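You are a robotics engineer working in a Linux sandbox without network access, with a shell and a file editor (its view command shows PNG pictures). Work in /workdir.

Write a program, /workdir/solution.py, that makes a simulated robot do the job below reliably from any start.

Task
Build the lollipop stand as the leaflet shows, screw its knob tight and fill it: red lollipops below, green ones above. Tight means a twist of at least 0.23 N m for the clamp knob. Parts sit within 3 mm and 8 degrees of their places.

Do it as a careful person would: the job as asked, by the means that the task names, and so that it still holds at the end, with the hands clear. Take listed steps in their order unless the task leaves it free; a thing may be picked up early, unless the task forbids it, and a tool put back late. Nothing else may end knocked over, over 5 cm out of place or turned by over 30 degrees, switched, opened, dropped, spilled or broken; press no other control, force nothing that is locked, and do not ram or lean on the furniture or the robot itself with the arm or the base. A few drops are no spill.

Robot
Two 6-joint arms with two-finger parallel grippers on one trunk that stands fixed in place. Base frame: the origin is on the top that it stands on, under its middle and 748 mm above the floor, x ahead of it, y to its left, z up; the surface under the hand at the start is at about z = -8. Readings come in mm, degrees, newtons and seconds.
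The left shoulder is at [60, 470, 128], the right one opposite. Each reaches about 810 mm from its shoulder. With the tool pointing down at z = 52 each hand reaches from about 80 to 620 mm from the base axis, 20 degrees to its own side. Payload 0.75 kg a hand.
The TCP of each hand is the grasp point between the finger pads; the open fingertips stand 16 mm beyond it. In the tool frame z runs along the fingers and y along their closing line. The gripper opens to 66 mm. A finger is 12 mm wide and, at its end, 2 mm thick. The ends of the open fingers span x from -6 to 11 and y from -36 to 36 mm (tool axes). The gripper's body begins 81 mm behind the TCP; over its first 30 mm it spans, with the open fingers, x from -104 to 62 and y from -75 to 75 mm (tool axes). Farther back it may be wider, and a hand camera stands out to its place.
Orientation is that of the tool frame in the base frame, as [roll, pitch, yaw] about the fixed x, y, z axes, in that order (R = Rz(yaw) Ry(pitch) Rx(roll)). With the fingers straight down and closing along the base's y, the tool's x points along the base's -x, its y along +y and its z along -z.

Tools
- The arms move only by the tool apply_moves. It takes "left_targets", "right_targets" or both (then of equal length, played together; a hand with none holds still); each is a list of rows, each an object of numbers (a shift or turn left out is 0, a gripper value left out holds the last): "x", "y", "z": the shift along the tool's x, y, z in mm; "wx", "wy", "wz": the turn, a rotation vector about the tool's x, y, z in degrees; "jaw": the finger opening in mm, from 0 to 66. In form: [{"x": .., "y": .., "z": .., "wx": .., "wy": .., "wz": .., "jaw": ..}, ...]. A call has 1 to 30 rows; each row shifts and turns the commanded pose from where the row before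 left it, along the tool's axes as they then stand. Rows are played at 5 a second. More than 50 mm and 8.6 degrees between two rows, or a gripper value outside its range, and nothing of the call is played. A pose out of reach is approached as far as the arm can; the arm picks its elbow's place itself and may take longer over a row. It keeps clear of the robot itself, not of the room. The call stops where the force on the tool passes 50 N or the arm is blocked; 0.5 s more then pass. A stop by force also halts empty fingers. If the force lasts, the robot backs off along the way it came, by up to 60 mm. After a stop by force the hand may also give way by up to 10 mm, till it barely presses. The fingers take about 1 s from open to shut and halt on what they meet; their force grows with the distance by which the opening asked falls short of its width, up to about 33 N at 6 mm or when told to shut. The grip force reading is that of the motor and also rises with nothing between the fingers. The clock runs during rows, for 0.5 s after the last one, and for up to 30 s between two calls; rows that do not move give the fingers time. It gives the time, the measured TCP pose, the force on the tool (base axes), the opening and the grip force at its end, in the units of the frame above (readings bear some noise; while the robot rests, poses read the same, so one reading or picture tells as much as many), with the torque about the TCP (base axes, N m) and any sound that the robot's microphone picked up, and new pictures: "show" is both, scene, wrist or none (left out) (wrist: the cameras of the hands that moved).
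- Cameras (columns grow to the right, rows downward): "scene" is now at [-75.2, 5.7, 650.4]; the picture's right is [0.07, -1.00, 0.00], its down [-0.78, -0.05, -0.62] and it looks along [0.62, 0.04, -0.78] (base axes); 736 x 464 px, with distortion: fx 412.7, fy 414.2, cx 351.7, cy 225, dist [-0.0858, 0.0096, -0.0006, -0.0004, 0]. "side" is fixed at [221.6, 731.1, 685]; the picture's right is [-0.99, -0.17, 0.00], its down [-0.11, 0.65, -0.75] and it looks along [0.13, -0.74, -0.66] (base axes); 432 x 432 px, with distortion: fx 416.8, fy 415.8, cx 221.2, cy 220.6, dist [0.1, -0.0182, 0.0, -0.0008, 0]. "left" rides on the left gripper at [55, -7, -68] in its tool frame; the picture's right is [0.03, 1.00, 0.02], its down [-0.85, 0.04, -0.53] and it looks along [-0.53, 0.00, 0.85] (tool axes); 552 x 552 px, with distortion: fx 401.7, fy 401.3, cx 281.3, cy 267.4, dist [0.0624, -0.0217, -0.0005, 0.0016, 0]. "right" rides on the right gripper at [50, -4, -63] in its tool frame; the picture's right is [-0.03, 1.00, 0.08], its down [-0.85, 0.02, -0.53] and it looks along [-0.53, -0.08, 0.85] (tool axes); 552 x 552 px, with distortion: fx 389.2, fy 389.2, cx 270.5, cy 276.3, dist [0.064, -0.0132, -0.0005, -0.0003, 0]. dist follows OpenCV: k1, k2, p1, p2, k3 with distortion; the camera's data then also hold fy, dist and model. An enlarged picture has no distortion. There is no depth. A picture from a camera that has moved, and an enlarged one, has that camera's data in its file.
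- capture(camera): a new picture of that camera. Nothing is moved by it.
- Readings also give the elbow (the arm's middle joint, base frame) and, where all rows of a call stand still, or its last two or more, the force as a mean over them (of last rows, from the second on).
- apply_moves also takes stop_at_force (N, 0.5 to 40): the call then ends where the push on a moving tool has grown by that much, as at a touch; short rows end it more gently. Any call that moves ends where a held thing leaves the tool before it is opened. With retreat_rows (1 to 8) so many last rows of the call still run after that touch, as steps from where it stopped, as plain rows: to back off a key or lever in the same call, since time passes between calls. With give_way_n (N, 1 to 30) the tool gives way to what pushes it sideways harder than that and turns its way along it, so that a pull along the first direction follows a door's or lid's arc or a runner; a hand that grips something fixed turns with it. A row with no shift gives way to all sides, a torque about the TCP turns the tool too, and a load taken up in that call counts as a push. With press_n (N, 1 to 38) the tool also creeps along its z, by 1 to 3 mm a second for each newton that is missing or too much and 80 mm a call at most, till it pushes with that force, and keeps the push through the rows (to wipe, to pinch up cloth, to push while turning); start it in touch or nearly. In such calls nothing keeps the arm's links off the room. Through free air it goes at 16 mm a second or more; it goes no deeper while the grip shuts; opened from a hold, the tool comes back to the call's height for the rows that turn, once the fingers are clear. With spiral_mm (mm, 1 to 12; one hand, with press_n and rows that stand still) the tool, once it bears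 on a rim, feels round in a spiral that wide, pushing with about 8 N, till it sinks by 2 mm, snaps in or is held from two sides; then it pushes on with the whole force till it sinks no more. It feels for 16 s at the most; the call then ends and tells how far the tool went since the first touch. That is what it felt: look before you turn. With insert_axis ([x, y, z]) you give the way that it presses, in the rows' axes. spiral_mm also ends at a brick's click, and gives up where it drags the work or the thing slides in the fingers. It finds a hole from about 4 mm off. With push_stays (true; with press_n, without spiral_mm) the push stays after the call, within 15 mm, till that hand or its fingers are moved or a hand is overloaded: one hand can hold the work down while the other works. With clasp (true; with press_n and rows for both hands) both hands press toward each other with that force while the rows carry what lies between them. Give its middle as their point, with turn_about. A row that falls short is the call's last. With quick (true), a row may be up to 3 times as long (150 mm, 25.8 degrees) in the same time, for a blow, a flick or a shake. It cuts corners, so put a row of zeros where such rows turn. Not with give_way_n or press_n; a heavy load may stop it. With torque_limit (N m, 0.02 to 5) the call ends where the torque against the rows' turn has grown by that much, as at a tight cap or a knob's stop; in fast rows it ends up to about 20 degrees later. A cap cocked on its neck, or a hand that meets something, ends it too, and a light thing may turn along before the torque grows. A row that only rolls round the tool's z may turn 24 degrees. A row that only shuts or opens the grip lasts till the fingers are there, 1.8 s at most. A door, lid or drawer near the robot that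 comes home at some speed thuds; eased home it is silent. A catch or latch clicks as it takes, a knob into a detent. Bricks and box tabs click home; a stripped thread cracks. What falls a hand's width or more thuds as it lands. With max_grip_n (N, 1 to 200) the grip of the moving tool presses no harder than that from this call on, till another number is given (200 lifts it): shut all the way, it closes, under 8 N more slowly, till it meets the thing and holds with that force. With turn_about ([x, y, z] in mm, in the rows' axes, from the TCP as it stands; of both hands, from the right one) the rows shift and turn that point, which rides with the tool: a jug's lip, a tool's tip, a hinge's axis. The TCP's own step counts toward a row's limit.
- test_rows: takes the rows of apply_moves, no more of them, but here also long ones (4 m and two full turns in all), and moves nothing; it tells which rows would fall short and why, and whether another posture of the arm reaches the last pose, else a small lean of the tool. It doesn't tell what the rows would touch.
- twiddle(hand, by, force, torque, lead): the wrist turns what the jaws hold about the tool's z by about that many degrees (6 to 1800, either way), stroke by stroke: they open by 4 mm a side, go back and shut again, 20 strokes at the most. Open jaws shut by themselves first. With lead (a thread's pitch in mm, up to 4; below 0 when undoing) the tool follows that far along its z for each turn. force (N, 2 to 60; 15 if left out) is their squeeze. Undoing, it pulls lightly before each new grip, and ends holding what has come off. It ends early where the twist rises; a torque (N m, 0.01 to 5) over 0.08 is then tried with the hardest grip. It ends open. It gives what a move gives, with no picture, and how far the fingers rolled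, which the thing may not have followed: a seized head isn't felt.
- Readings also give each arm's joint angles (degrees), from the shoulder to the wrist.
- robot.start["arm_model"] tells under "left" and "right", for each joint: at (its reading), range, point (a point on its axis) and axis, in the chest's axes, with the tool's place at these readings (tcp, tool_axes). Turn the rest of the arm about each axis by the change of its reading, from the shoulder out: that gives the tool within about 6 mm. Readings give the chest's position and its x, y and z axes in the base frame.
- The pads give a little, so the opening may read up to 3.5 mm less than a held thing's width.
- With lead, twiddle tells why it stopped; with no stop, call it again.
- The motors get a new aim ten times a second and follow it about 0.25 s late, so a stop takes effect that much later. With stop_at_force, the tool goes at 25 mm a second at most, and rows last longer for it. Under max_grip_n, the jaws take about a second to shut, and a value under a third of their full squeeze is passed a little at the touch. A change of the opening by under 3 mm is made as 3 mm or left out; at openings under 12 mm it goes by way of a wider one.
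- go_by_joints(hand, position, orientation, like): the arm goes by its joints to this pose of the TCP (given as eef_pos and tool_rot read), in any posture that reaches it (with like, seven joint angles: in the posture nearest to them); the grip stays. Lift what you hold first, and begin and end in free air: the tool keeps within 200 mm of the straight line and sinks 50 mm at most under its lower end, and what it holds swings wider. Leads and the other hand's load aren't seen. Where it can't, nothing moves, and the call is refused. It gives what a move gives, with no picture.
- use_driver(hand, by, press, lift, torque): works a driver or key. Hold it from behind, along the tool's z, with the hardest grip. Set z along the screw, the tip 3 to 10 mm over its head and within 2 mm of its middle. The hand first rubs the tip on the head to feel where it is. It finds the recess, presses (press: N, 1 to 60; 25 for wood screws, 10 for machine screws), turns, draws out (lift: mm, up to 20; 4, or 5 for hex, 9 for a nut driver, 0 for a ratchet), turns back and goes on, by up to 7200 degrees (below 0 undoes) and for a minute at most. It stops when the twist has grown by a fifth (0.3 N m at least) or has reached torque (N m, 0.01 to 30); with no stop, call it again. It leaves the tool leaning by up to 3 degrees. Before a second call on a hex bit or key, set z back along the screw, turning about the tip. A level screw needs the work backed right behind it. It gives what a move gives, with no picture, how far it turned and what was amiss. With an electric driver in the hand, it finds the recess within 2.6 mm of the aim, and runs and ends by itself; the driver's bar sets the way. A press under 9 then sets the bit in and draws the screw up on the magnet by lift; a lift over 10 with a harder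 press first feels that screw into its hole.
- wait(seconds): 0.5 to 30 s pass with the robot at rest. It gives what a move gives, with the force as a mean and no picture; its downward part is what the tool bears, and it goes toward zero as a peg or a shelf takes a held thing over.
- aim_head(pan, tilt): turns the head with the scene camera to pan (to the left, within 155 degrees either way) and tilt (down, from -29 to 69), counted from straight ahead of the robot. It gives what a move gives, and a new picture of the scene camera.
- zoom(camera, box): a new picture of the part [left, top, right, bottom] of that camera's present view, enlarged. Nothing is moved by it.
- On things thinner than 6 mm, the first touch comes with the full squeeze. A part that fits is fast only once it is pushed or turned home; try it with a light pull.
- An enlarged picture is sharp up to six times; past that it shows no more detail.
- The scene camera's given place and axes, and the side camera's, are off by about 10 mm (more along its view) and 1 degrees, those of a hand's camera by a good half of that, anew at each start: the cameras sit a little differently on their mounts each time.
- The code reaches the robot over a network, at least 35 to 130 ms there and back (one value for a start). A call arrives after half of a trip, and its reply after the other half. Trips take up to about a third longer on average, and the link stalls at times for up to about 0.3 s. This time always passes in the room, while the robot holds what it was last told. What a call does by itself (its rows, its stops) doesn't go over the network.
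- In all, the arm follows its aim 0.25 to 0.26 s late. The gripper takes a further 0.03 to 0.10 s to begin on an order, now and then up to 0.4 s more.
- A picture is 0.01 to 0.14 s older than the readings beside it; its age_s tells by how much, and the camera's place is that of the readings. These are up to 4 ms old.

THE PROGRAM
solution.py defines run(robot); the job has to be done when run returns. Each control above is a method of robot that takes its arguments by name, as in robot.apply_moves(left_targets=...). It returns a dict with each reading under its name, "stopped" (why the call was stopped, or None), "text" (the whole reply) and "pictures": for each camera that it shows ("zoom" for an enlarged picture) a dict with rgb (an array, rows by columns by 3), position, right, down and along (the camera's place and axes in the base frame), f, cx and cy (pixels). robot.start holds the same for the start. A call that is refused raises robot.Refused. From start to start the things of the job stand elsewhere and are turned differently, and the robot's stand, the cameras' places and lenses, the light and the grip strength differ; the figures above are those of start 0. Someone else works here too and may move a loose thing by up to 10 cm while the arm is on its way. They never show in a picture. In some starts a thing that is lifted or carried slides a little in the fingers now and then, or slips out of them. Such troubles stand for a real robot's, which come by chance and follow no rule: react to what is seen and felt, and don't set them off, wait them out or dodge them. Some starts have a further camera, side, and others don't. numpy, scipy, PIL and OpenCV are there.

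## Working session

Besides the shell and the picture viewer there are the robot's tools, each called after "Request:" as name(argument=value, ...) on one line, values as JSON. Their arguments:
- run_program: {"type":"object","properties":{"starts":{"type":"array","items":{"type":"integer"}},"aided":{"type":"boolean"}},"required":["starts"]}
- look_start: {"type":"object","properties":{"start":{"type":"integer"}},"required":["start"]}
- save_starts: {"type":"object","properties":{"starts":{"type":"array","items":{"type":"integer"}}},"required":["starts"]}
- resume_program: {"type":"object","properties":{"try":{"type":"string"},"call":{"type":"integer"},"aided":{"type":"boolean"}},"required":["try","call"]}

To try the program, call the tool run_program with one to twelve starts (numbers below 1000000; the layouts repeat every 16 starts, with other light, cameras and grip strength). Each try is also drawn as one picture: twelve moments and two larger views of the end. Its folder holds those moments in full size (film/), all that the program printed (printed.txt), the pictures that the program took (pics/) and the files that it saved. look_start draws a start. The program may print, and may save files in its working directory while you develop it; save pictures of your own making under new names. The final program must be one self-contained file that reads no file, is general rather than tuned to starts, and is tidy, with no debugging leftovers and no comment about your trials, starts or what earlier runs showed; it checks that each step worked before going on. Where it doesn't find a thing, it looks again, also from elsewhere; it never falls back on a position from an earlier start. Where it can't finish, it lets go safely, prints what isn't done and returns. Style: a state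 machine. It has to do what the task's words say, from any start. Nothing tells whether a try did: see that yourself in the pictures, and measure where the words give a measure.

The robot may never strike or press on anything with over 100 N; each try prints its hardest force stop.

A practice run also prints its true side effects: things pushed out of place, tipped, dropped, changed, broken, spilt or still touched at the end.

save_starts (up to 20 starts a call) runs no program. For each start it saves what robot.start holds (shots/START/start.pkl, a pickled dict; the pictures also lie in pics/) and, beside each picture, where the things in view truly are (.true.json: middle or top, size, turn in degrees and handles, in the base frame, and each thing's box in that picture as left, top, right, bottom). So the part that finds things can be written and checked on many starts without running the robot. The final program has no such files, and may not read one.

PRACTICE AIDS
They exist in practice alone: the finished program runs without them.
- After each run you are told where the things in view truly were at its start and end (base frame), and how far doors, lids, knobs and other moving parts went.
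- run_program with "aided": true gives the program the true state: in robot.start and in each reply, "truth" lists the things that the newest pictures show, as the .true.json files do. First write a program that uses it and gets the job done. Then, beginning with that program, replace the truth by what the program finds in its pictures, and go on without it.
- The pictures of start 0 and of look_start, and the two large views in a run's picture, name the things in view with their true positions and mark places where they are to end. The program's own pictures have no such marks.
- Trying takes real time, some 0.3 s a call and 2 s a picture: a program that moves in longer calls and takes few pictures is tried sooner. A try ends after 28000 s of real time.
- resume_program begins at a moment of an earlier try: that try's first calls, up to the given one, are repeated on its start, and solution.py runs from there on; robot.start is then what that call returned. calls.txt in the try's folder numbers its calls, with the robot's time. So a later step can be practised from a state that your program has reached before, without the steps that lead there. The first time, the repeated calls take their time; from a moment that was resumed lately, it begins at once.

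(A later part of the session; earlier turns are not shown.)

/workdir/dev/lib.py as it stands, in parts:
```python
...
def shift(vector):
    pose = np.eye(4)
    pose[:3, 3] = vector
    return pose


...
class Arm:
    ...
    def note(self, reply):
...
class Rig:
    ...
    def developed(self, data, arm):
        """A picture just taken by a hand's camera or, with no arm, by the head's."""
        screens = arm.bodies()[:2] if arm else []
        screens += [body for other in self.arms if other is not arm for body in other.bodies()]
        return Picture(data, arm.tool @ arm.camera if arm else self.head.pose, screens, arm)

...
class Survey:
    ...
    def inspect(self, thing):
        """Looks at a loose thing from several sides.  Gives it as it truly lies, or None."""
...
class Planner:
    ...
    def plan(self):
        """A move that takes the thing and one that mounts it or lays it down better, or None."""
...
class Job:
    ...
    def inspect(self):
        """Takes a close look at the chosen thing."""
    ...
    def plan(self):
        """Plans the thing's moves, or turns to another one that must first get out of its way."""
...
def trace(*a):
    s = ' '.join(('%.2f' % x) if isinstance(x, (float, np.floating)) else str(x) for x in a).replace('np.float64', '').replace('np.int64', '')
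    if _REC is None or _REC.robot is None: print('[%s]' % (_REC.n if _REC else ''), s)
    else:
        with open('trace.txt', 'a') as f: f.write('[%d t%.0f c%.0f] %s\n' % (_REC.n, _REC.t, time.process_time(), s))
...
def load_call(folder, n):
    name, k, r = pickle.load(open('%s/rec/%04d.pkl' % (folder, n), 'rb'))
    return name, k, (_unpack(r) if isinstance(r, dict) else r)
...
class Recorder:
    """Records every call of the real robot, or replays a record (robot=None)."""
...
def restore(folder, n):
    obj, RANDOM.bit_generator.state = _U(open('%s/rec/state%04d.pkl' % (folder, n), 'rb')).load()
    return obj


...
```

```bash
cd /workdir/dev; export OMP_NUM_THREADS=1; cat > t32.py <<'EOF'
"""offline: inspections again from the recorded pictures"""
import sys,lib,glob,re,time
from lib import *
def again(f,n,hi):
    R=lib.Recorder(None,f,n); job=lib.restore(f,n); rig=job.rig; P=[]
    for a in rig.arms: a.nominal=shift([60, 470 if a.side == 'left' else -470, 127.9])
    for m in range(n+1,hi+1):
        nm,k,r=lib.load_call(f,m)
        if 'left_eef_pos' in r:
            for a in rig.arms: a.note(r)
        if nm=='zoom': P.append(rig.developed(r['pictures']['zoom'],{'left':rig.arms[0],'right':rig.arms[1]}.get(k['camera'])))
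    s=job.survey; s.__dict__.setdefault('inspected',[]); rig.__dict__.setdefault('tried',[])
    rig.travel=lambda *a:None; rig.close_up=lambda *a:P[0]; s.views=lambda *a:P
    return job
if __name__=='__main__':
  for folder in sys.argv[1:]:
    folder,*only=folder.split(','); f='/workdir/runs/'+folder; S=[(int(a),b) for a,b in re.findall(r'\[(\d+) [^\n]*STATE (\w+)',open(f+'/trace.txt').read())]
    for (n,st),(hi,_) in zip(S,S[1:]):
        if st=='inspect' and hi>n and (not only or str(n) in only):
            job=again(f,n,hi); t=time.time(); print('---',n,job.thing.kind,job.thing.place); nxt=job.inspect(); t1=time.time()
            try:
                if nxt==job.plan: print(job.plan().__name__)
            except Setback as e: print(e)
            print('%.1f %.1f'%(t1-t,time.time()-t1))
EOF
rm -rf dbg; python3 t32.py 018_start8 | cut -c1-220 | head -90
```

```text
--- 98 foot [341.61 -94.76  -6.12]
[98]   head red [ 353.39 -114.48   37.27] [0.57 0.98]
[98]   head red [363.89 -82.98  33.77] [0.56 0.61]
[98]   head red [321.89 -93.48  26.77] [0.61 0.4 ]
[98]   head red [ 332.39 -131.98   44.27] [0.44 0.63]
[98]   head red [377.89 -65.48   9.27] [0.38 0.46]
[98]   head green [451.39  -9.48  86.27] [ 1.   -0.42]
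[98] inspect foot [341.56 -94.65  -6.12] [-0.05  0.1   0.  ] [0. 0. 1.] 0.00 8.47 2 0.58
5.0 0.0
--- 101 large tier [226.92 197.02  -6.22]
[101] inspect large tier [227.19 197.38  -6.22] [0.27 0.37 0.  ] [0. 0. 1.] 0.00 75.01 2 0.75
[101] plan large tier takes 2 direct 0.01 tried 0 ('left', (0.01), array([227., 197.,  -6.]), array([-0.15, -0.55, -0.82])) ('left', (0.01), array([341., -95.,  32.]), array([ 0.08, -0.57, -0.82])) axis [-0.57 -0.   -0.8
pick
1.0 0.0
--- 163 sleeve [ 148.71 -301.41   -6.18]
[163]   head green [ 182.86 -309.26    5.77] [0.95 0.98]
[163]   head green [ 179.36 -312.76    5.77] [0.17 0.42]
[163] inspect sleeve [ 148.64 -301.41   -6.18] [-0.07  0.    0.  ] [0. 0. 1.] 0.00 0.93 2 0.78
[163] plan sleeve takes 1 direct 0.00 tried 0 ('right', 0.0, array([ 149., -301.,   -6.]), array([ 0.,  0., -1.])) ('right', (0.0), array([341., -95.,  59.]), array([ 0.,  0., -1.])) axis [-0.  0. -1.] width 26.97 way [ 
pick
0.6 0.0
--- 225 small tier [274.26  60.61  -6.05]
[225] inspect small tier [274.57  60.8   -6.05] [0.31 0.18 0.  ] [0. 0. 1.] 0.00 -1.28 2 0.74
[225] plan small tier takes 2 direct 0.01 tried 0 ('right', 0.0, array([275.,  61.,  -6.]), array([ 0.,  0., -1.])) ('right', (0.01), array([341., -95., 100.]), array([ 0.,  0., -1.])) axis [-0.  0. -1.] width 30.17 way 
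pick
0.8 0.0
--- 286 knob [ 207.16 -166.96   -6.23]
[286] inspect knob [ 207.44 -167.31   -6.23] [ 0.28 -0.35  0.  ] [0. 0. 1.] 0.00 -0.61 2 0.75
[286] plan knob takes 10 direct 0.30 tried 0 ('right', 0.0, array([ 207., -167.,   -6.]), array([ 0., -0., -1.])) ('right', (0.3), array([341., -94., 127.]), array([-0.,  0., -1.])) axis [ 0.  0. -1.] width 29.57 way [ 0
pick
0.4 0.2
--- 514 red [ 293.64 -451.36    5.72]
[514]   head red [ 293.14 -448.36    5.77] [1.   0.98]
[514]   head red [ 335.14 -511.36    5.77] [0.98 0.  ]
[514]   head red [ 296.64 -451.86    5.77] [0.25 0.42]
[514] inspect red [ 293.44 -451.      6.1 ] [-0.2   0.36  0.38] [ 0.23 -0.96  0.14] 0.83 -62.48 2 0.73
[514] plan red takes 1 direct 0.08 tried 0 ('right', (0.08), array([ 293., -451.,    6.]), array([-0.14,  0.61, -0.78])) ('right', 0.0, array([ 388., -132.,  106.]), array([-0.39,  0.56, -0.73])) axis [-0.68  0.   -0.73]
pick
0.8 0.0
--- 566 red [ 338.32 -512.42    5.78]
[566]   head red [ 337.82 -516.42    5.77] [0.99 0.99]
[566]   head red [ 337.82 -509.42    5.77] [0.42 0.5 ]
[566] inspect red [ 338.34 -512.03    6.13] [0.01 0.39 0.35] [-0.99  0.06  0.1 ] 0.72 131.67 2 0.68
inspect
1.0 0.0
--- 573 red [445.06  66.75   5.76]
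[573]   head red [434.06  66.25  16.27] [0.97 1.  ]
[573]   head red [430.56  66.25  26.77] [0.33 0.4 ]
[573] inspect red [433.44  65.74  17.73] [-11.62  -1.01  11.97] [0.94 0.1  0.34] 14.74 5.42 2 0.69
[573] plan red takes 35 direct 1.32 tried 1.25 ('left', 0.0, array([433.,  66.,  18.]), array([ 0.18,  0.02, -0.98])) ('left', 0.0, array([208.,  18.,   8.]), array([ 0.,  0., -1.])) axis [-0.99  0.   -0.16] width 3.40 w
pick
1.0 1.0
--- 596 red [518.19 -64.21   5.74]
[596]   head red [517.69 -68.21   5.77] [0.96 1.  ]
[596]   head red [521.19 -61.21   5.77] [0.5  0.33]
[596]   head green [535.19 -12.21   5.77] [0.99 0.95]
[596]   head green [531.69  -8.71   5.77] [0.33 0.31]
[596] inspect red [518.96 -64.18   6.76] [0.77 0.03 1.02] [0.56 0.82 0.16] 5.23 45.80 2 0.66
[596] plan red takes 23 direct inf tried 1.25 ('right', 0.0, array([519., -64.,   7.]), array([ 0.15,  0.21, -0.97])) ('right', 0.0, array([ 143., -153.,    8.]), array([ 0.12, -0.23, -0.97])) axis [-0.99  0.    0.1 ] wi
pick
1.9 0.6
--- 622 red [331.84 134.81   5.82]
[622]   head red [331.34 134.31   5.77] [1.   0.96]
[622]   head red [327.84 137.81   5.77] [0.32 0.28]
[622] inspect red [332.23 135.53   5.45] [ 0.39  0.72 -0.37] [ 0.68 -0.73 -0.  ] 5.43 -36.73 2 0.69
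[622] plan red takes 3 direct 0.05 tried 0 ('left', (0.01), array([332., 136.,   5.]), array([-0.28,  0.3 , -0.91])) ('left', (0.05), array([381., -43., 106.]), array([-0.59, -0.69, -0.41])) axis [-0.91  0.   -0.41] widt
pick
0.8 0.2
--- 812 red [124.09 -34.7    5.76]
[812]   head red [123.59 -35.2    5.77] [1. 1.]
[812]   head red [127.09 -31.7    5.77] [0.33 0.42]
[812] inspect red [123.79 -34.42   6.44] [-0.3   0.27  0.68] [0.18 0.97 0.15] 6.72 65.04 2 0.69
[812] plan red takes 1 direct 0.02 tried 0 ('left', (0.02), array([124., -34.,   6.]), array([-0.29, -0.55, -0.79])) ('left', 0.0, array([381., -43., 106.]), array([-0.3 , -0.65, -0.7 ])) axis [ 0.64 -0.31 -0.7 ] width 2
pick
0.8 0.1
--- 862 red [157.14 126.36   5.8 ]
[862]   head red [160.14 125.86   5.77] [0.99 0.99]
[862]   head red [153.14 125.86   5.77] [0.4 0.4]
[862] inspect red [157.15 126.67   5.75] [ 0.01  0.31 -0.05] [ 0.99 -0.01  0.14] 2.52 -0.48 2 0.70
[862] plan red takes 1 direct 0.00 tried 0 ('left', (0.0), array([157., 127.,   6.]), array([-0.63,  0.01, -0.78])) ('left', 0.0, array([292., -49., 106.]), array([ 0.52, -0.44, -0.73])) axis [-0.68 -0.   -0.73] width 23
pick
0.6 0.0
--- 966 red [ 338.31 -512.43    5.79]
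[966]   head red [ 341.31 -512.93    5.77] [0.97 0.99]
[966]   head red [ 334.31 -512.93    5.77] [0.5  0.16]
[966] inspect red [ 338.57 -512.46    5.68] [ 0.26 -0.03 -0.11] [-0.99  0.08  0.13] 3.22 132.80 2 0.70
[966] plan red takes 1 direct 0.18 tried 0 ('right', (0.17), array([ 339., -512.,    6.]), array([ 0.62,  0.14, -0.77])) ('right', (0.0), array([ 298., -139.,  106.]), array([ 0.67,  0.23, -0.7 ])) axis [ 0.64  0.31 -0.7
pick
0.7 0.1
--- 977 red [395.77 -89.     5.62]
```

```bash
cd /workdir/dev && ls && wc -l src/* && df -h /workdir | tail -1 && ls ../runs | tail -30
```

```text
ba.pkl
build.py
cam.py
dbg
devtools.py
e.py
e1.py
e2.py
e3.py
ed.py
gr.py
items.pkl
kin.py
lib.py
ls_truth.py
m.png
mont.py
moves.pkl
old
oor.py
pic.py
res.sh
res2.sh
rp.py
sm.py
src
t1.py
t10.py
t10b.py
t11.py
t12.py
t13.py
t14.py
t15.py
t16.py
t17.py
t18.py
t19.py
t2.py
t20.py
t21.py
t22.py
t23.py
t24.py
t25.py
t26.py
t27.py
t28.py
t29.py
t3.py
t30.py
t31.py
t32.py
t4.py
t5.py
t6.py
t7.py
t8.py
t9.py
t9b.py
tr.py
tt.sh
    29 src/00_head.py
   201 src/10_geometry.py
    96 src/20_shapes.py
   236 src/30_arm.py
   120 src/40_pictures.py
   176 src/45_fit.py
   157 src/50_rig.py
   133 src/60_calibration.py
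   410 src/70_survey.py
   196 src/80_planner.py
   457 src/90_job.py
  2211 total
/dev/vda        252G   11G   71G  14% /
011_start11
011_start12
011_start2
011_start3
011_start4
011_start5
011_start7
011_start8
011_start9
012_start4
013_start4
014_start4
015_start4
016_start4
017_start4
018_start0
018_start1
018_start11
018_start2
018_start3
018_start5
018_start6
018_start7
018_start8
018_start9
019_start0
019_start1
022_start11
023_start11
024_start11
```

```bash
cd /workdir/dev && cat src/70_survey.py
```

```text
# ---------------------------------------------------------------- what lies on the table

LOLLIPOPS = ("red", "green")

# How a thing shows from above: the colour, half length and radius of its patch, and the height
# on its axis of the patch's middle.  Then the share of its outline that must fit, and the ways
# it can rest: how far it is tipped, and which headings to try, in degrees.
Look = namedtuple("Look", "kind colour length radius middle enough rests")
LOOKS = [
    Look("large tier", "yellow", 0, 75, 4, 0.35, {0: range(0, 90, 10), 180: [0, 30, 60]}),
    Look("foot", "red", 0, 61, 9, 0.3, {0: [0, 30, 60]}),
    Look("small tier", "blue", 0, 45, 5, 0.35, {0: range(0, 90, 15), 180: [0, 30, 60]}),
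    Look("holder", "wood", 82, 22, 7, 0.3, {0: [0], 90: [0, 180]}),
    Look("sleeve", "dark", 0, 7.5, SLEEVE, 0.5, {0: [0]}),
    Look("knob", "dark", 0, 17, 13, 0.48, {0: [0], 180: [0], 90: range(0, 360, 30)}),
    Look("sleeve", "odd", 7, 14, SLEEVE / 2, 0.5, {90: range(60, 121, 20)}),
]
CELL = 2.5
GRID = np.stack(np.meshgrid(np.arange(-60, 740, CELL), np.arange(-640, 640, CELL), [0]), -1)[:, :, 0]


def colour_map(picture, colour, height, known):
    """Where the colour shows on a level plane, leaving out what the known bodies cover."""
    rgb = picture.colours(GRID + height * Z) + 5
    covered = np.zeros(picture.size[::-1], np.uint8)
    for corners in known.corners + picture.screens.corners:
        if put(inv(picture.pose), corners)[:, 2].min() > 5:
            outline = cv2.convexHull(picture.pixels(corners).round().astype(np.int32))
            cv2.fillConvexPoly(covered, outline, 1)
    covered = cv2.remap(covered, picture.pixels(GRID + height * Z).astype(np.float32), None,
                        cv2.INTER_NEAREST, borderValue=1)
    free = cv2.dilate(covered, np.ones((3, 3))) == 0
    if colour in ("red", "yellow", "blue"):
        return is_colour(rgb, colour) & free
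    plain = is_colour(rgb, "metal") & free
    if not plain.any():
        return plain
    balanced = 128 * rgb / np.median(rgb[plain], axis=0)
    if colour == "wood":
        return is_colour(balanced, "wood") & free
    smooth = np.where(plain[..., None], np.minimum(balanced, 255), 128).astype(np.uint8)
    contrast = np.log(balanced / (cv2.medianBlur(smooth, 27) + 1))
    if colour == "dark":
        return np.clip(-contrast.mean(2) / 0.7, -0.3, 1) * plain
    return np.minimum(norm(contrast, axis=2) / 0.3, 1) * plain


def patches(shown, look, count):
    """The poses on the grid at which the map looks most like the thing's patch."""
    half = math.ceil((look.length + 1.6 * look.radius) / CELL)
    x, y = np.meshgrid(*[np.arange(-half, half + 1) * CELL] * 2)
    headings = np.arange(0, 180, 6 if look.length else 180) * DEG
    matches = []
    for heading in headings:
        c, s = math.cos(heading), math.sin(heading)
        out = np.hypot(np.maximum(abs(c * x + s * y) - look.length, 0), c * y - s * x) / look.radius
        inside, ring = out < 1, (out > 1.15) & (out < 1.6)
        kernel = inside / inside.sum() - ring / ring.sum()
        matches.append(cv2.filter2D(shown.astype(np.float32), -1, kernel))
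    best, which = np.max(matches, 0), np.argmax(matches, 0)
    for _ in range(count):
        cell = np.unravel_index(best.argmax(), best.shape)
        if best[cell] < 0.15:
            return
        trace("patch", look.colour, GRID[cell], best[cell]) if VERBOSE else 0  # DEV
        yield shift(GRID[cell]) @ turn(Z * headings[which[cell]])
        best[norm(GRID - GRID[cell], axis=2) < look.length + 1.5 * look.radius] = 0


def resting(body, level):
    """The body lowered or raised till it rests on the table."""
    return body.at(shift(Z * (level - Crowd([body]).low[:, 2].min())) @ body.pose)


def guesses_at(look, patch, picture, level, scale):
    """The ways in which a thing could rest so as to make that patch in the picture."""
    bearing = picture.bearings(picture.pixels(patch[:3, 3] + (level + look.middle) * Z))
    for tip, headings in look.rests.items():
        for heading in headings:
            pose = patch @ turn(Z * heading * DEG) @ turn(X * tip * DEG)
            body = resting(Body(look.kind, pose, scale), level)
            middle = body.outward(look.middle * Z)
            yield body.at(shift(picture.on_level(bearing, middle[2]) - middle) @ body.pose)


def extent(body):
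    """The middle and the radius of a ball round the body."""
    corners = np.vstack(Crowd([body]).corners)
    middle = (corners.min(0) + corners.max(0)) / 2
    return middle, norm(corners - middle, axis=1).max()


def landmarks(body, count=16):
    """A few points on the upper side of the body, to be kept in view."""
    points = body.rim(body.place + 900 * Z + X)
    return points[np.linspace(0, len(points) - 1, count).astype(int)] + 2 * Z


class Survey:
    """Keeps rig.things true to what the cameras see.  Those in stand are built in."""

    def __init__(self, rig):
        self.rig, self.stand, self.scale = rig, [], None
        self.before = None      # the head's picture at the last survey
        self.inspected = []     # finds that were looked at closely
        self.phantoms = []      # those of them that were not borne out
        self.unsearched = []    # what is left of the present search

    def loose(self, *kinds):
        return [thing for thing in self.rig.things if thing.kind in kinds and thing not in self.stand]

    def built(self, kind):
        return [thing for thing in self.stand if thing.kind == kind]

    def around(self, *but):
        return Crowd([thing for thing in self.rig.things if thing not in but])

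    def burdens(self, thing):
        """The lollipops that lie or lean on the thing, and what a large tier would cover."""
        rising = Crowd([thing.at(shift(6 * Z) @ thing.pose)], 40 * Z)
        found = self.near(rising, LOLLIPOPS, 0.01)
        if thing.kind == "large tier":
            found += self.near(Crowd([thing.at(self.stand[0].pose)], POST * Z), [*STACK, *LOLLIPOPS], 15)
        return [other for other in found if other is not thing]

    def near(self, crowd, kinds, gap):
        """The loose things of those kinds within that gap of the crowd."""
        return [thing for thing in self.loose(*kinds) if crowd.gap(Crowd([thing]), gap) < gap]

    def forget(self, thing):
        for group in (self.rig.things, self.stand):
            if thing in group:
                group.remove(thing)

    def find_leaflet(self, album):
        """Finds the leaflet's board in the head's picture, and then in the hands' as well."""
        picture, nothing = self.rig.picture(), Crowd([])
        poses = [shift([x, y, self.rig.level]) @ turn(Z * heading * DEG) for x in range(440, 700, 40)
                 for y in range(-300, 301, 60) for heading in (-24, -8, 8, 24)]
        fits = sorted((fit(Body("leaflet", pose), [picture], nothing, (15, 20, 0), 5 * Z, 0.04)
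                       for pose in poses), key=lambda result: -result[1])
        rim = landmarks(fits[0][0], 40)
        pictures = [picture, *sorted(album, key=lambda seen: -seen.shows(rim, nothing).sum())[:8]]
        board, _ = best_fit([board for board, _ in fits[:20]], pictures, nothing, (5, 8, 0), Z, 0.03)
        board, share = fit(board, pictures, nothing, (2, 2, 0.5), 0.5 * Z, 0.01)
        trace("leaflet", board.place, board.scale, share)  # DEV
        self.rig.things.append(board)

    def find(self, look, picture, level):
        """The best fit of a thing that rests at that level, or None."""
        rig, around = self.rig, self.around()
        known = Crowd(rig.things + rig.room[1:])
        shown = colour_map(picture, look.colour, level + look.middle, known)
        grow, best = 0 if self.scale else 0.05, (None, look.enough)
        for patch in patches(shown, look, 4):
            if not self.may_lie_at(look.kind, patch[:3, 3]):
                continue
            middle = patch[:3, 3] + (level + look.middle) * Z
            close = [rig.close_up(middle, look.length + look.radius + 45, picture.arm)]
            guesses = guesses_at(look, patch, picture, level, self.scale or 1)
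            body, _ = best_fit(guesses, close, around, (4, 4, 0), 5 * Z, grow)
            result = fit(body, close, around, (1, 1, 0.5), 2 * Z, grow / 5)
            trace("find", look.kind, result[0].place, result[0].axis, result[0].scale, result[1])  # DEV
            best = max(best, result, key=lambda result: result[1])
            if best[1] > look.enough + 0.12:
                break
        return best[0]

    def add_parts(self, picture, looks):
        for look in looks:
            known = sum(thing.kind == look.kind for thing in self.rig.things)
            for _ in range(known, 2 if look.kind == "holder" else 1):
                if body := self.find(look, picture, self.rig.level):
                    self.scale = body.scale
                    self.rig.things.append(body)

    def add_lollipops(self, picture):
        """Adds each new head at the lowest place in its line of sight where there is room."""
        rig = self.rig
        height = rig.level + HEAD * self.scale
        for colour in LOLLIPOPS:
            for bearing in find_heads(picture, colour, height + 10, 0.3):
                heads = [thing.place for thing in rig.things if thing.kind == colour]
                if any(norm(np.cross(put(inv(picture.pose), head), bearing)) < HEAD for head in heads):
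                    continue
                around, fixed = self.around(), self.around(*self.loose(*LOLLIPOPS))
                places = picture.on_level(bearing, height + np.arange(0, 125, 3)[:, None])
                places = places[~fixed.hides(picture.eye, places + 9 * Z)]
                heads = (Body(colour + " head", shift(place), self.scale) for place in places)
                head = next((head for head in heads if has_room(head, fixed, 0.75)), None)
                if head is None or not self.may_lie_at(colour, head.place):
                    continue
                body, share = fit_lollipop([Body(colour, head.pose, self.scale)],
                                           [rig.close_up(head.place, 80, picture.arm)],
                                           around, (2, 2, 0.5), self.stick_ways)
                trace("find", colour, body.place, body.axis, share)  # DEV
                if share > 0.36:
                    rig.things.append(body)

    def renew_lollipops(self, pictures, middle, reach):
        """Replaces the lollipops round the middle by those that several pictures agree on."""
        rig, radius, old = self.rig, HEAD * self.scale, self.loose(*LOLLIPOPS)
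        fixed = [thing for thing in rig.things if thing not in old]
        steps = np.arange(-reach, reach, 3.5)
        layer = middle * (1, 1, 0) + np.stack(np.meshgrid(steps, steps, 0), -1).reshape(-1, 3)
        layers = [layer + z * Z for z in np.arange(rig.level + radius, middle[2] + 75, 3.5)]
        heads, new = [], []
        for colour in LOLLIPOPS:
            heads += crossed_heads(colour, self.scale, layers, pictures, fixed + heads)
        for lollipop in old:
            votes = [head_votes(lollipop.kind, radius, lollipop.place[None], picture,
                                Crowd(fixed + heads), Crowd(heads)) for picture in pictures]
            if sum(votes) < -0.3 or any(norm(head.place - lollipop.place) < 1.6 * radius for head in heads):
                self.forget(lollipop)
        for head in heads:
            guess = Body(head.kind.split()[0], head.pose, self.scale)
            around = Crowd(fixed + [other for other in heads if other is not head])
            new.append(fit_lollipop([guess], pictures, around, 2, self.stick_ways)[0])
        rig.things += new
        return new

    def stick_ways(self, head):
        """The ways in which a stick can point from the head without going into the table."""
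        ways = all_ways()
        return ways[head[2] + ways[:, 2] * STICK * self.scale > self.rig.level - 1]

    def add_all(self, picture):
        """Adds what the picture shows and is not yet known, the plainest things first."""
        self.add_parts(picture, [look for look in LOOKS if look.colour in COLOURS])
        if self.scale:
            self.add_lollipops(picture)
            self.add_parts(picture, [look for look in LOOKS if look.colour not in COLOURS])

    def update(self):
        """With the arms parked: drops the things that have moved, and finds what is missing."""
        picture = self.rig.picture()
        for thing in self.loose(*(look.kind for look in LOOKS), *LOLLIPOPS):
            if self.before and has_moved(thing, self.before, picture):
                self.forget(thing)
        self.before = picture
        if self.stand:
            self.follow_stand(picture)
        for lollipop in self.built("red") + self.built("green"):
            points = lollipop.place + 6 * all_ways(40)
            if (picture.shows(points, self.around(lollipop)).all()
                    and not is_colour(picture.colours(points[None]), lollipop.kind).any()):
                self.forget(lollipop)
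        self.add_all(picture)

    def search(self, kind):
        """Looks all over the table with the hands' cameras, till a thing of that kind shows."""
        rig = self.rig
        self.unsearched = self.unsearched or self.hiding_places()
        while self.unsearched:
            place, radius, slopes = self.unsearched.pop(0)
            arm = rig.nearest(place)
            rig.travel(rig.other(arm), PARKED)
            points = place + 20 * Z + all_ways(20) * (radius, radius, 0)
            _, joints = rig.viewpoint(arm, points, (280, 420), slopes)
            if joints is not None:
                rig.travel(arm, joints)
                self.add_all(rig.picture(arm))
            if self.loose(kind):
                return True
        self.phantoms = []
        return False

    def hiding_places(self):
        """Patches of the table to look at, each with its radius and the slopes of the view."""
        nooks = [foot.outward(65 * way) for foot in self.stand[:1] for way in (X, Y, -X, -Y)]
        nooks += [board.outward([90, y, 0]) for board in self.loose("leaflet") for y in (-200, 200)]
        plains = [np.array([x, y, self.rig.level]) for x in (450, 600, 280, 100)
                  for y in (480, 290, 100, -100, -290, -480)]
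        return [(place, 20, (20, 40)) for place in nooks] + [(place, 70, (45, 88)) for place in plains]

    def follow_stand(self, picture):
        """Finds the stand again, wherever it has been pushed or turned."""
        rig, foot = self.rig, self.stand[0]
        if self.fit_stand([rig.close_up(foot.outward(70 * Z), 120)], [foot.pose]):
            return
        marker = (self.built("large tier") or [foot])[0]
        look = next(look for look in LOOKS if look.kind == marker.kind)
        shown = colour_map(picture, look.colour, marker.place[2] + look.middle, Crowd([]))
        for patch in patches(shown, look, 2):
            pose = shift(rig.level * Z) @ patch
            poses = [pose @ turn(Z * heading * DEG) for heading in range(0, 360, 15)]
            if self.fit_stand([rig.close_up(put(pose, 70 * Z), 140)], poses, 8):
                return
        raise Setback("the stand is not to be seen upright")

    def frame(self, *hidden_by):
        """The foot and the tiers on it as one body, and the crowd of all that may hide it."""
        parts = [part for part in self.stand if part.kind in ("foot", *SOCKETS)]
        return joined(parts), Crowd([*hidden_by, *(set(self.rig.things) - set(parts))])

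    def fit_stand(self, pictures, poses, slide=3, hidden_by=()):
        """Moves the stand's model to its best fit near those poses, if there is a good one."""
        frame, around = self.frame(*hidden_by)
        found, share = best_fit([frame.at(pose) for pose in poses], pictures, around,
                                (slide, slide, 0), 3 * Z)
        trace("stand", found.place - frame.place, turn_of(found.pose @ inv(frame.pose))[2] / DEG, share)  # DEV
        if share < 0.35:
            return False
        for part in self.stand:
            part.pose = found.pose @ inv(frame.pose) @ part.pose
        for colour, kind in BEARERS.items():
            for tier in self.built(kind):
                found, _ = fit(tier, pictures, self.around(tier), 0, 3 * Z)
                for part in (*self.built(colour), tier):
                    part.pose = found.pose @ inv(tier.pose) @ part.pose
        return True

    def on_stand(self, pictures, thing):
        """The pictures centred on the stand, whose heading they then correct."""
        pictures = centred(pictures, *self.frame(thing), 2, 2 * Z)
        if not self.fit_stand(pictures, [self.stand[0].pose], 0.2, [thing]):
            raise Setback("the stand is no longer where it was")
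        return pictures

    def views(self, arm, thing, points, pictures, ball, slopes, more=(), least=0):
        """The pictures, with at least so many more from the arm, till two cross at the points."""
        around, middle = self.around(thing), points.mean(0)
        for taken in range(2):
            eyes = [seen.eye for seen in pictures if seen.shows(points, around).mean() > 0.55]
            if taken >= least and views_cross(eyes, middle):
                break
            rating, joints = self.rig.viewpoint(arm, points, (170, 300), slopes, eyes, more, thing)
            trace("view", arm.side, len(eyes), rating)  # DEV
            if rating < 0.5:
                _, joints = self.rig.viewpoint(arm, points, (170, 480), (10, 85), eyes, more, thing, 60)
            if joints is None:
                raise Setback(f"the {arm.side} hand finds no place to look from")
            self.rig.travel(arm, joints)
            pictures = pictures + [self.rig.close_up(*ball, arm)]
        return pictures

    def refit(self, thing, pictures):
        """The thing fitted anew, and the share that fits.  A stick may have swung far."""
        around = self.around(thing)
        swing = 0 if thing.kind == "knob" else 2.5      # black on black, its tilt does not show
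        near = fit(thing, pictures, around, 2.5, swing)
        if thing.kind in LOLLIPOPS:
            ways = all_ways()[angle(all_ways(), -thing.axis) < 60 * DEG]
            far = fit_lollipop([thing], pictures, around, 3, lambda head: ways)
        else:
            far = fit(thing, pictures, around, 5, 3 * swing)
        trace("  refit", near[1], far[1])  # DEV
        found, share = far if far[1] > near[1] + 0.04 else near
        if thing.kind not in SOCKETS:
            found.pose = shift(found.place - thing.place) @ swung(thing.pose, found.axis)
        return found, share

    def inspect(self, thing):
        """Looks at a loose thing from several sides.  Gives it as it truly lies, or None."""
        rig, (middle, radius) = self.rig, extent(thing)
        arm = rig.nearest(thing.place)
        rig.travel(rig.other(arm), PARKED)
        self.inspected.append(copy.copy(thing))
        ball = (thing.place, 90) if thing.kind in LOLLIPOPS else (middle, radius + 35)
        pictures, found = [rig.close_up(*ball)], thing
        if thing.kind in LOLLIPOPS:
            for least in (2, 1):
                pictures = self.views(arm, thing, landmarks(thing), pictures, ball, (35, 85), (), least)
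                alike = [new for new in self.renew_lollipops(pictures, thing.place, 60) if new.kind == thing.kind]
                if found := min(alike, key=lambda new: norm(new.place - thing.place), default=None):
                    break
        else:
            pictures = self.views(arm, thing, landmarks(thing), pictures, ball, (35, 85))
            thing.pose = fit(thing, pictures, self.around(thing), (2, 2, 0), 3 * Z)[0].pose
            self.renew_lollipops(pictures, middle, radius + 15)
        if found and self.confirm(found, pictures):
            return found
        show("phantom", pictures, [thing], ball)  # DEV
        self.forget(found or thing)
        self.phantoms.append(thing)
        return None

    def confirm(self, thing, pictures):
        """Fits how the thing is turned, with each view centred on it.  Tells whether it fits."""
        around = self.around(thing)
        pictures = centred(pictures, thing, around, 1)
        headings = range(0, 90, 10) if thing.kind == "foot" else [0]
        guesses = [thing.at(thing.pose @ turn(Z * heading * DEG)) for heading in headings]
        found, share = best_fit(guesses, pictures, around, (0.3, 0.3, 0),
                                1 if thing.kind in LOLLIPOPS else 3 * Z)
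        trace("inspect", thing.kind, found.place, found.place - self.inspected[-1].place, found.axis, angle(found.axis, self.inspected[-1].axis) / DEG, turn_of(found.pose)[2] / DEG, len(pictures), share)  # DEV
        show("inspect", pictures, [found] + [o for o in self.rig.things if o is not thing], (extent(found)[0], extent(found)[1] + 15))  # DEV
        thing.pose = found.pose
        return share > 0.35 and any(picture.arm for picture in pictures)

    def visits(self, thing):
        """How often the thing has been inspected where it lies."""
        return sum(other.kind == thing.kind and norm(other.place - thing.place) < 18
                   for other in self.inspected)

    def may_lie_at(self, kind, place):
        """Whether the place is over the table, and no find there has turned out to be false."""
        on_table = -60 < place[0] < 780 and abs(place[1]) < 660
        return on_table and not any(kind == other.kind and norm((place - other.place)[:2]) < 15
                                    for other in self.phantoms)


def has_moved(thing, before, now):
    """Whether two pictures from one place differ along the thing's outline."""
    points = thing.rim(now.eye)
    change = np.log((now.colours(points[None]) + 15) / (before.colours(points[None]) + 15))
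    lighting = np.median(np.log((now.rgb[::8, ::8] + 15.0) / (before.rgb[::8, ::8] + 15.0)), axis=(0, 1))
    return (norm(change - lighting, axis=2) > 0.3).mean() > 0.1
```

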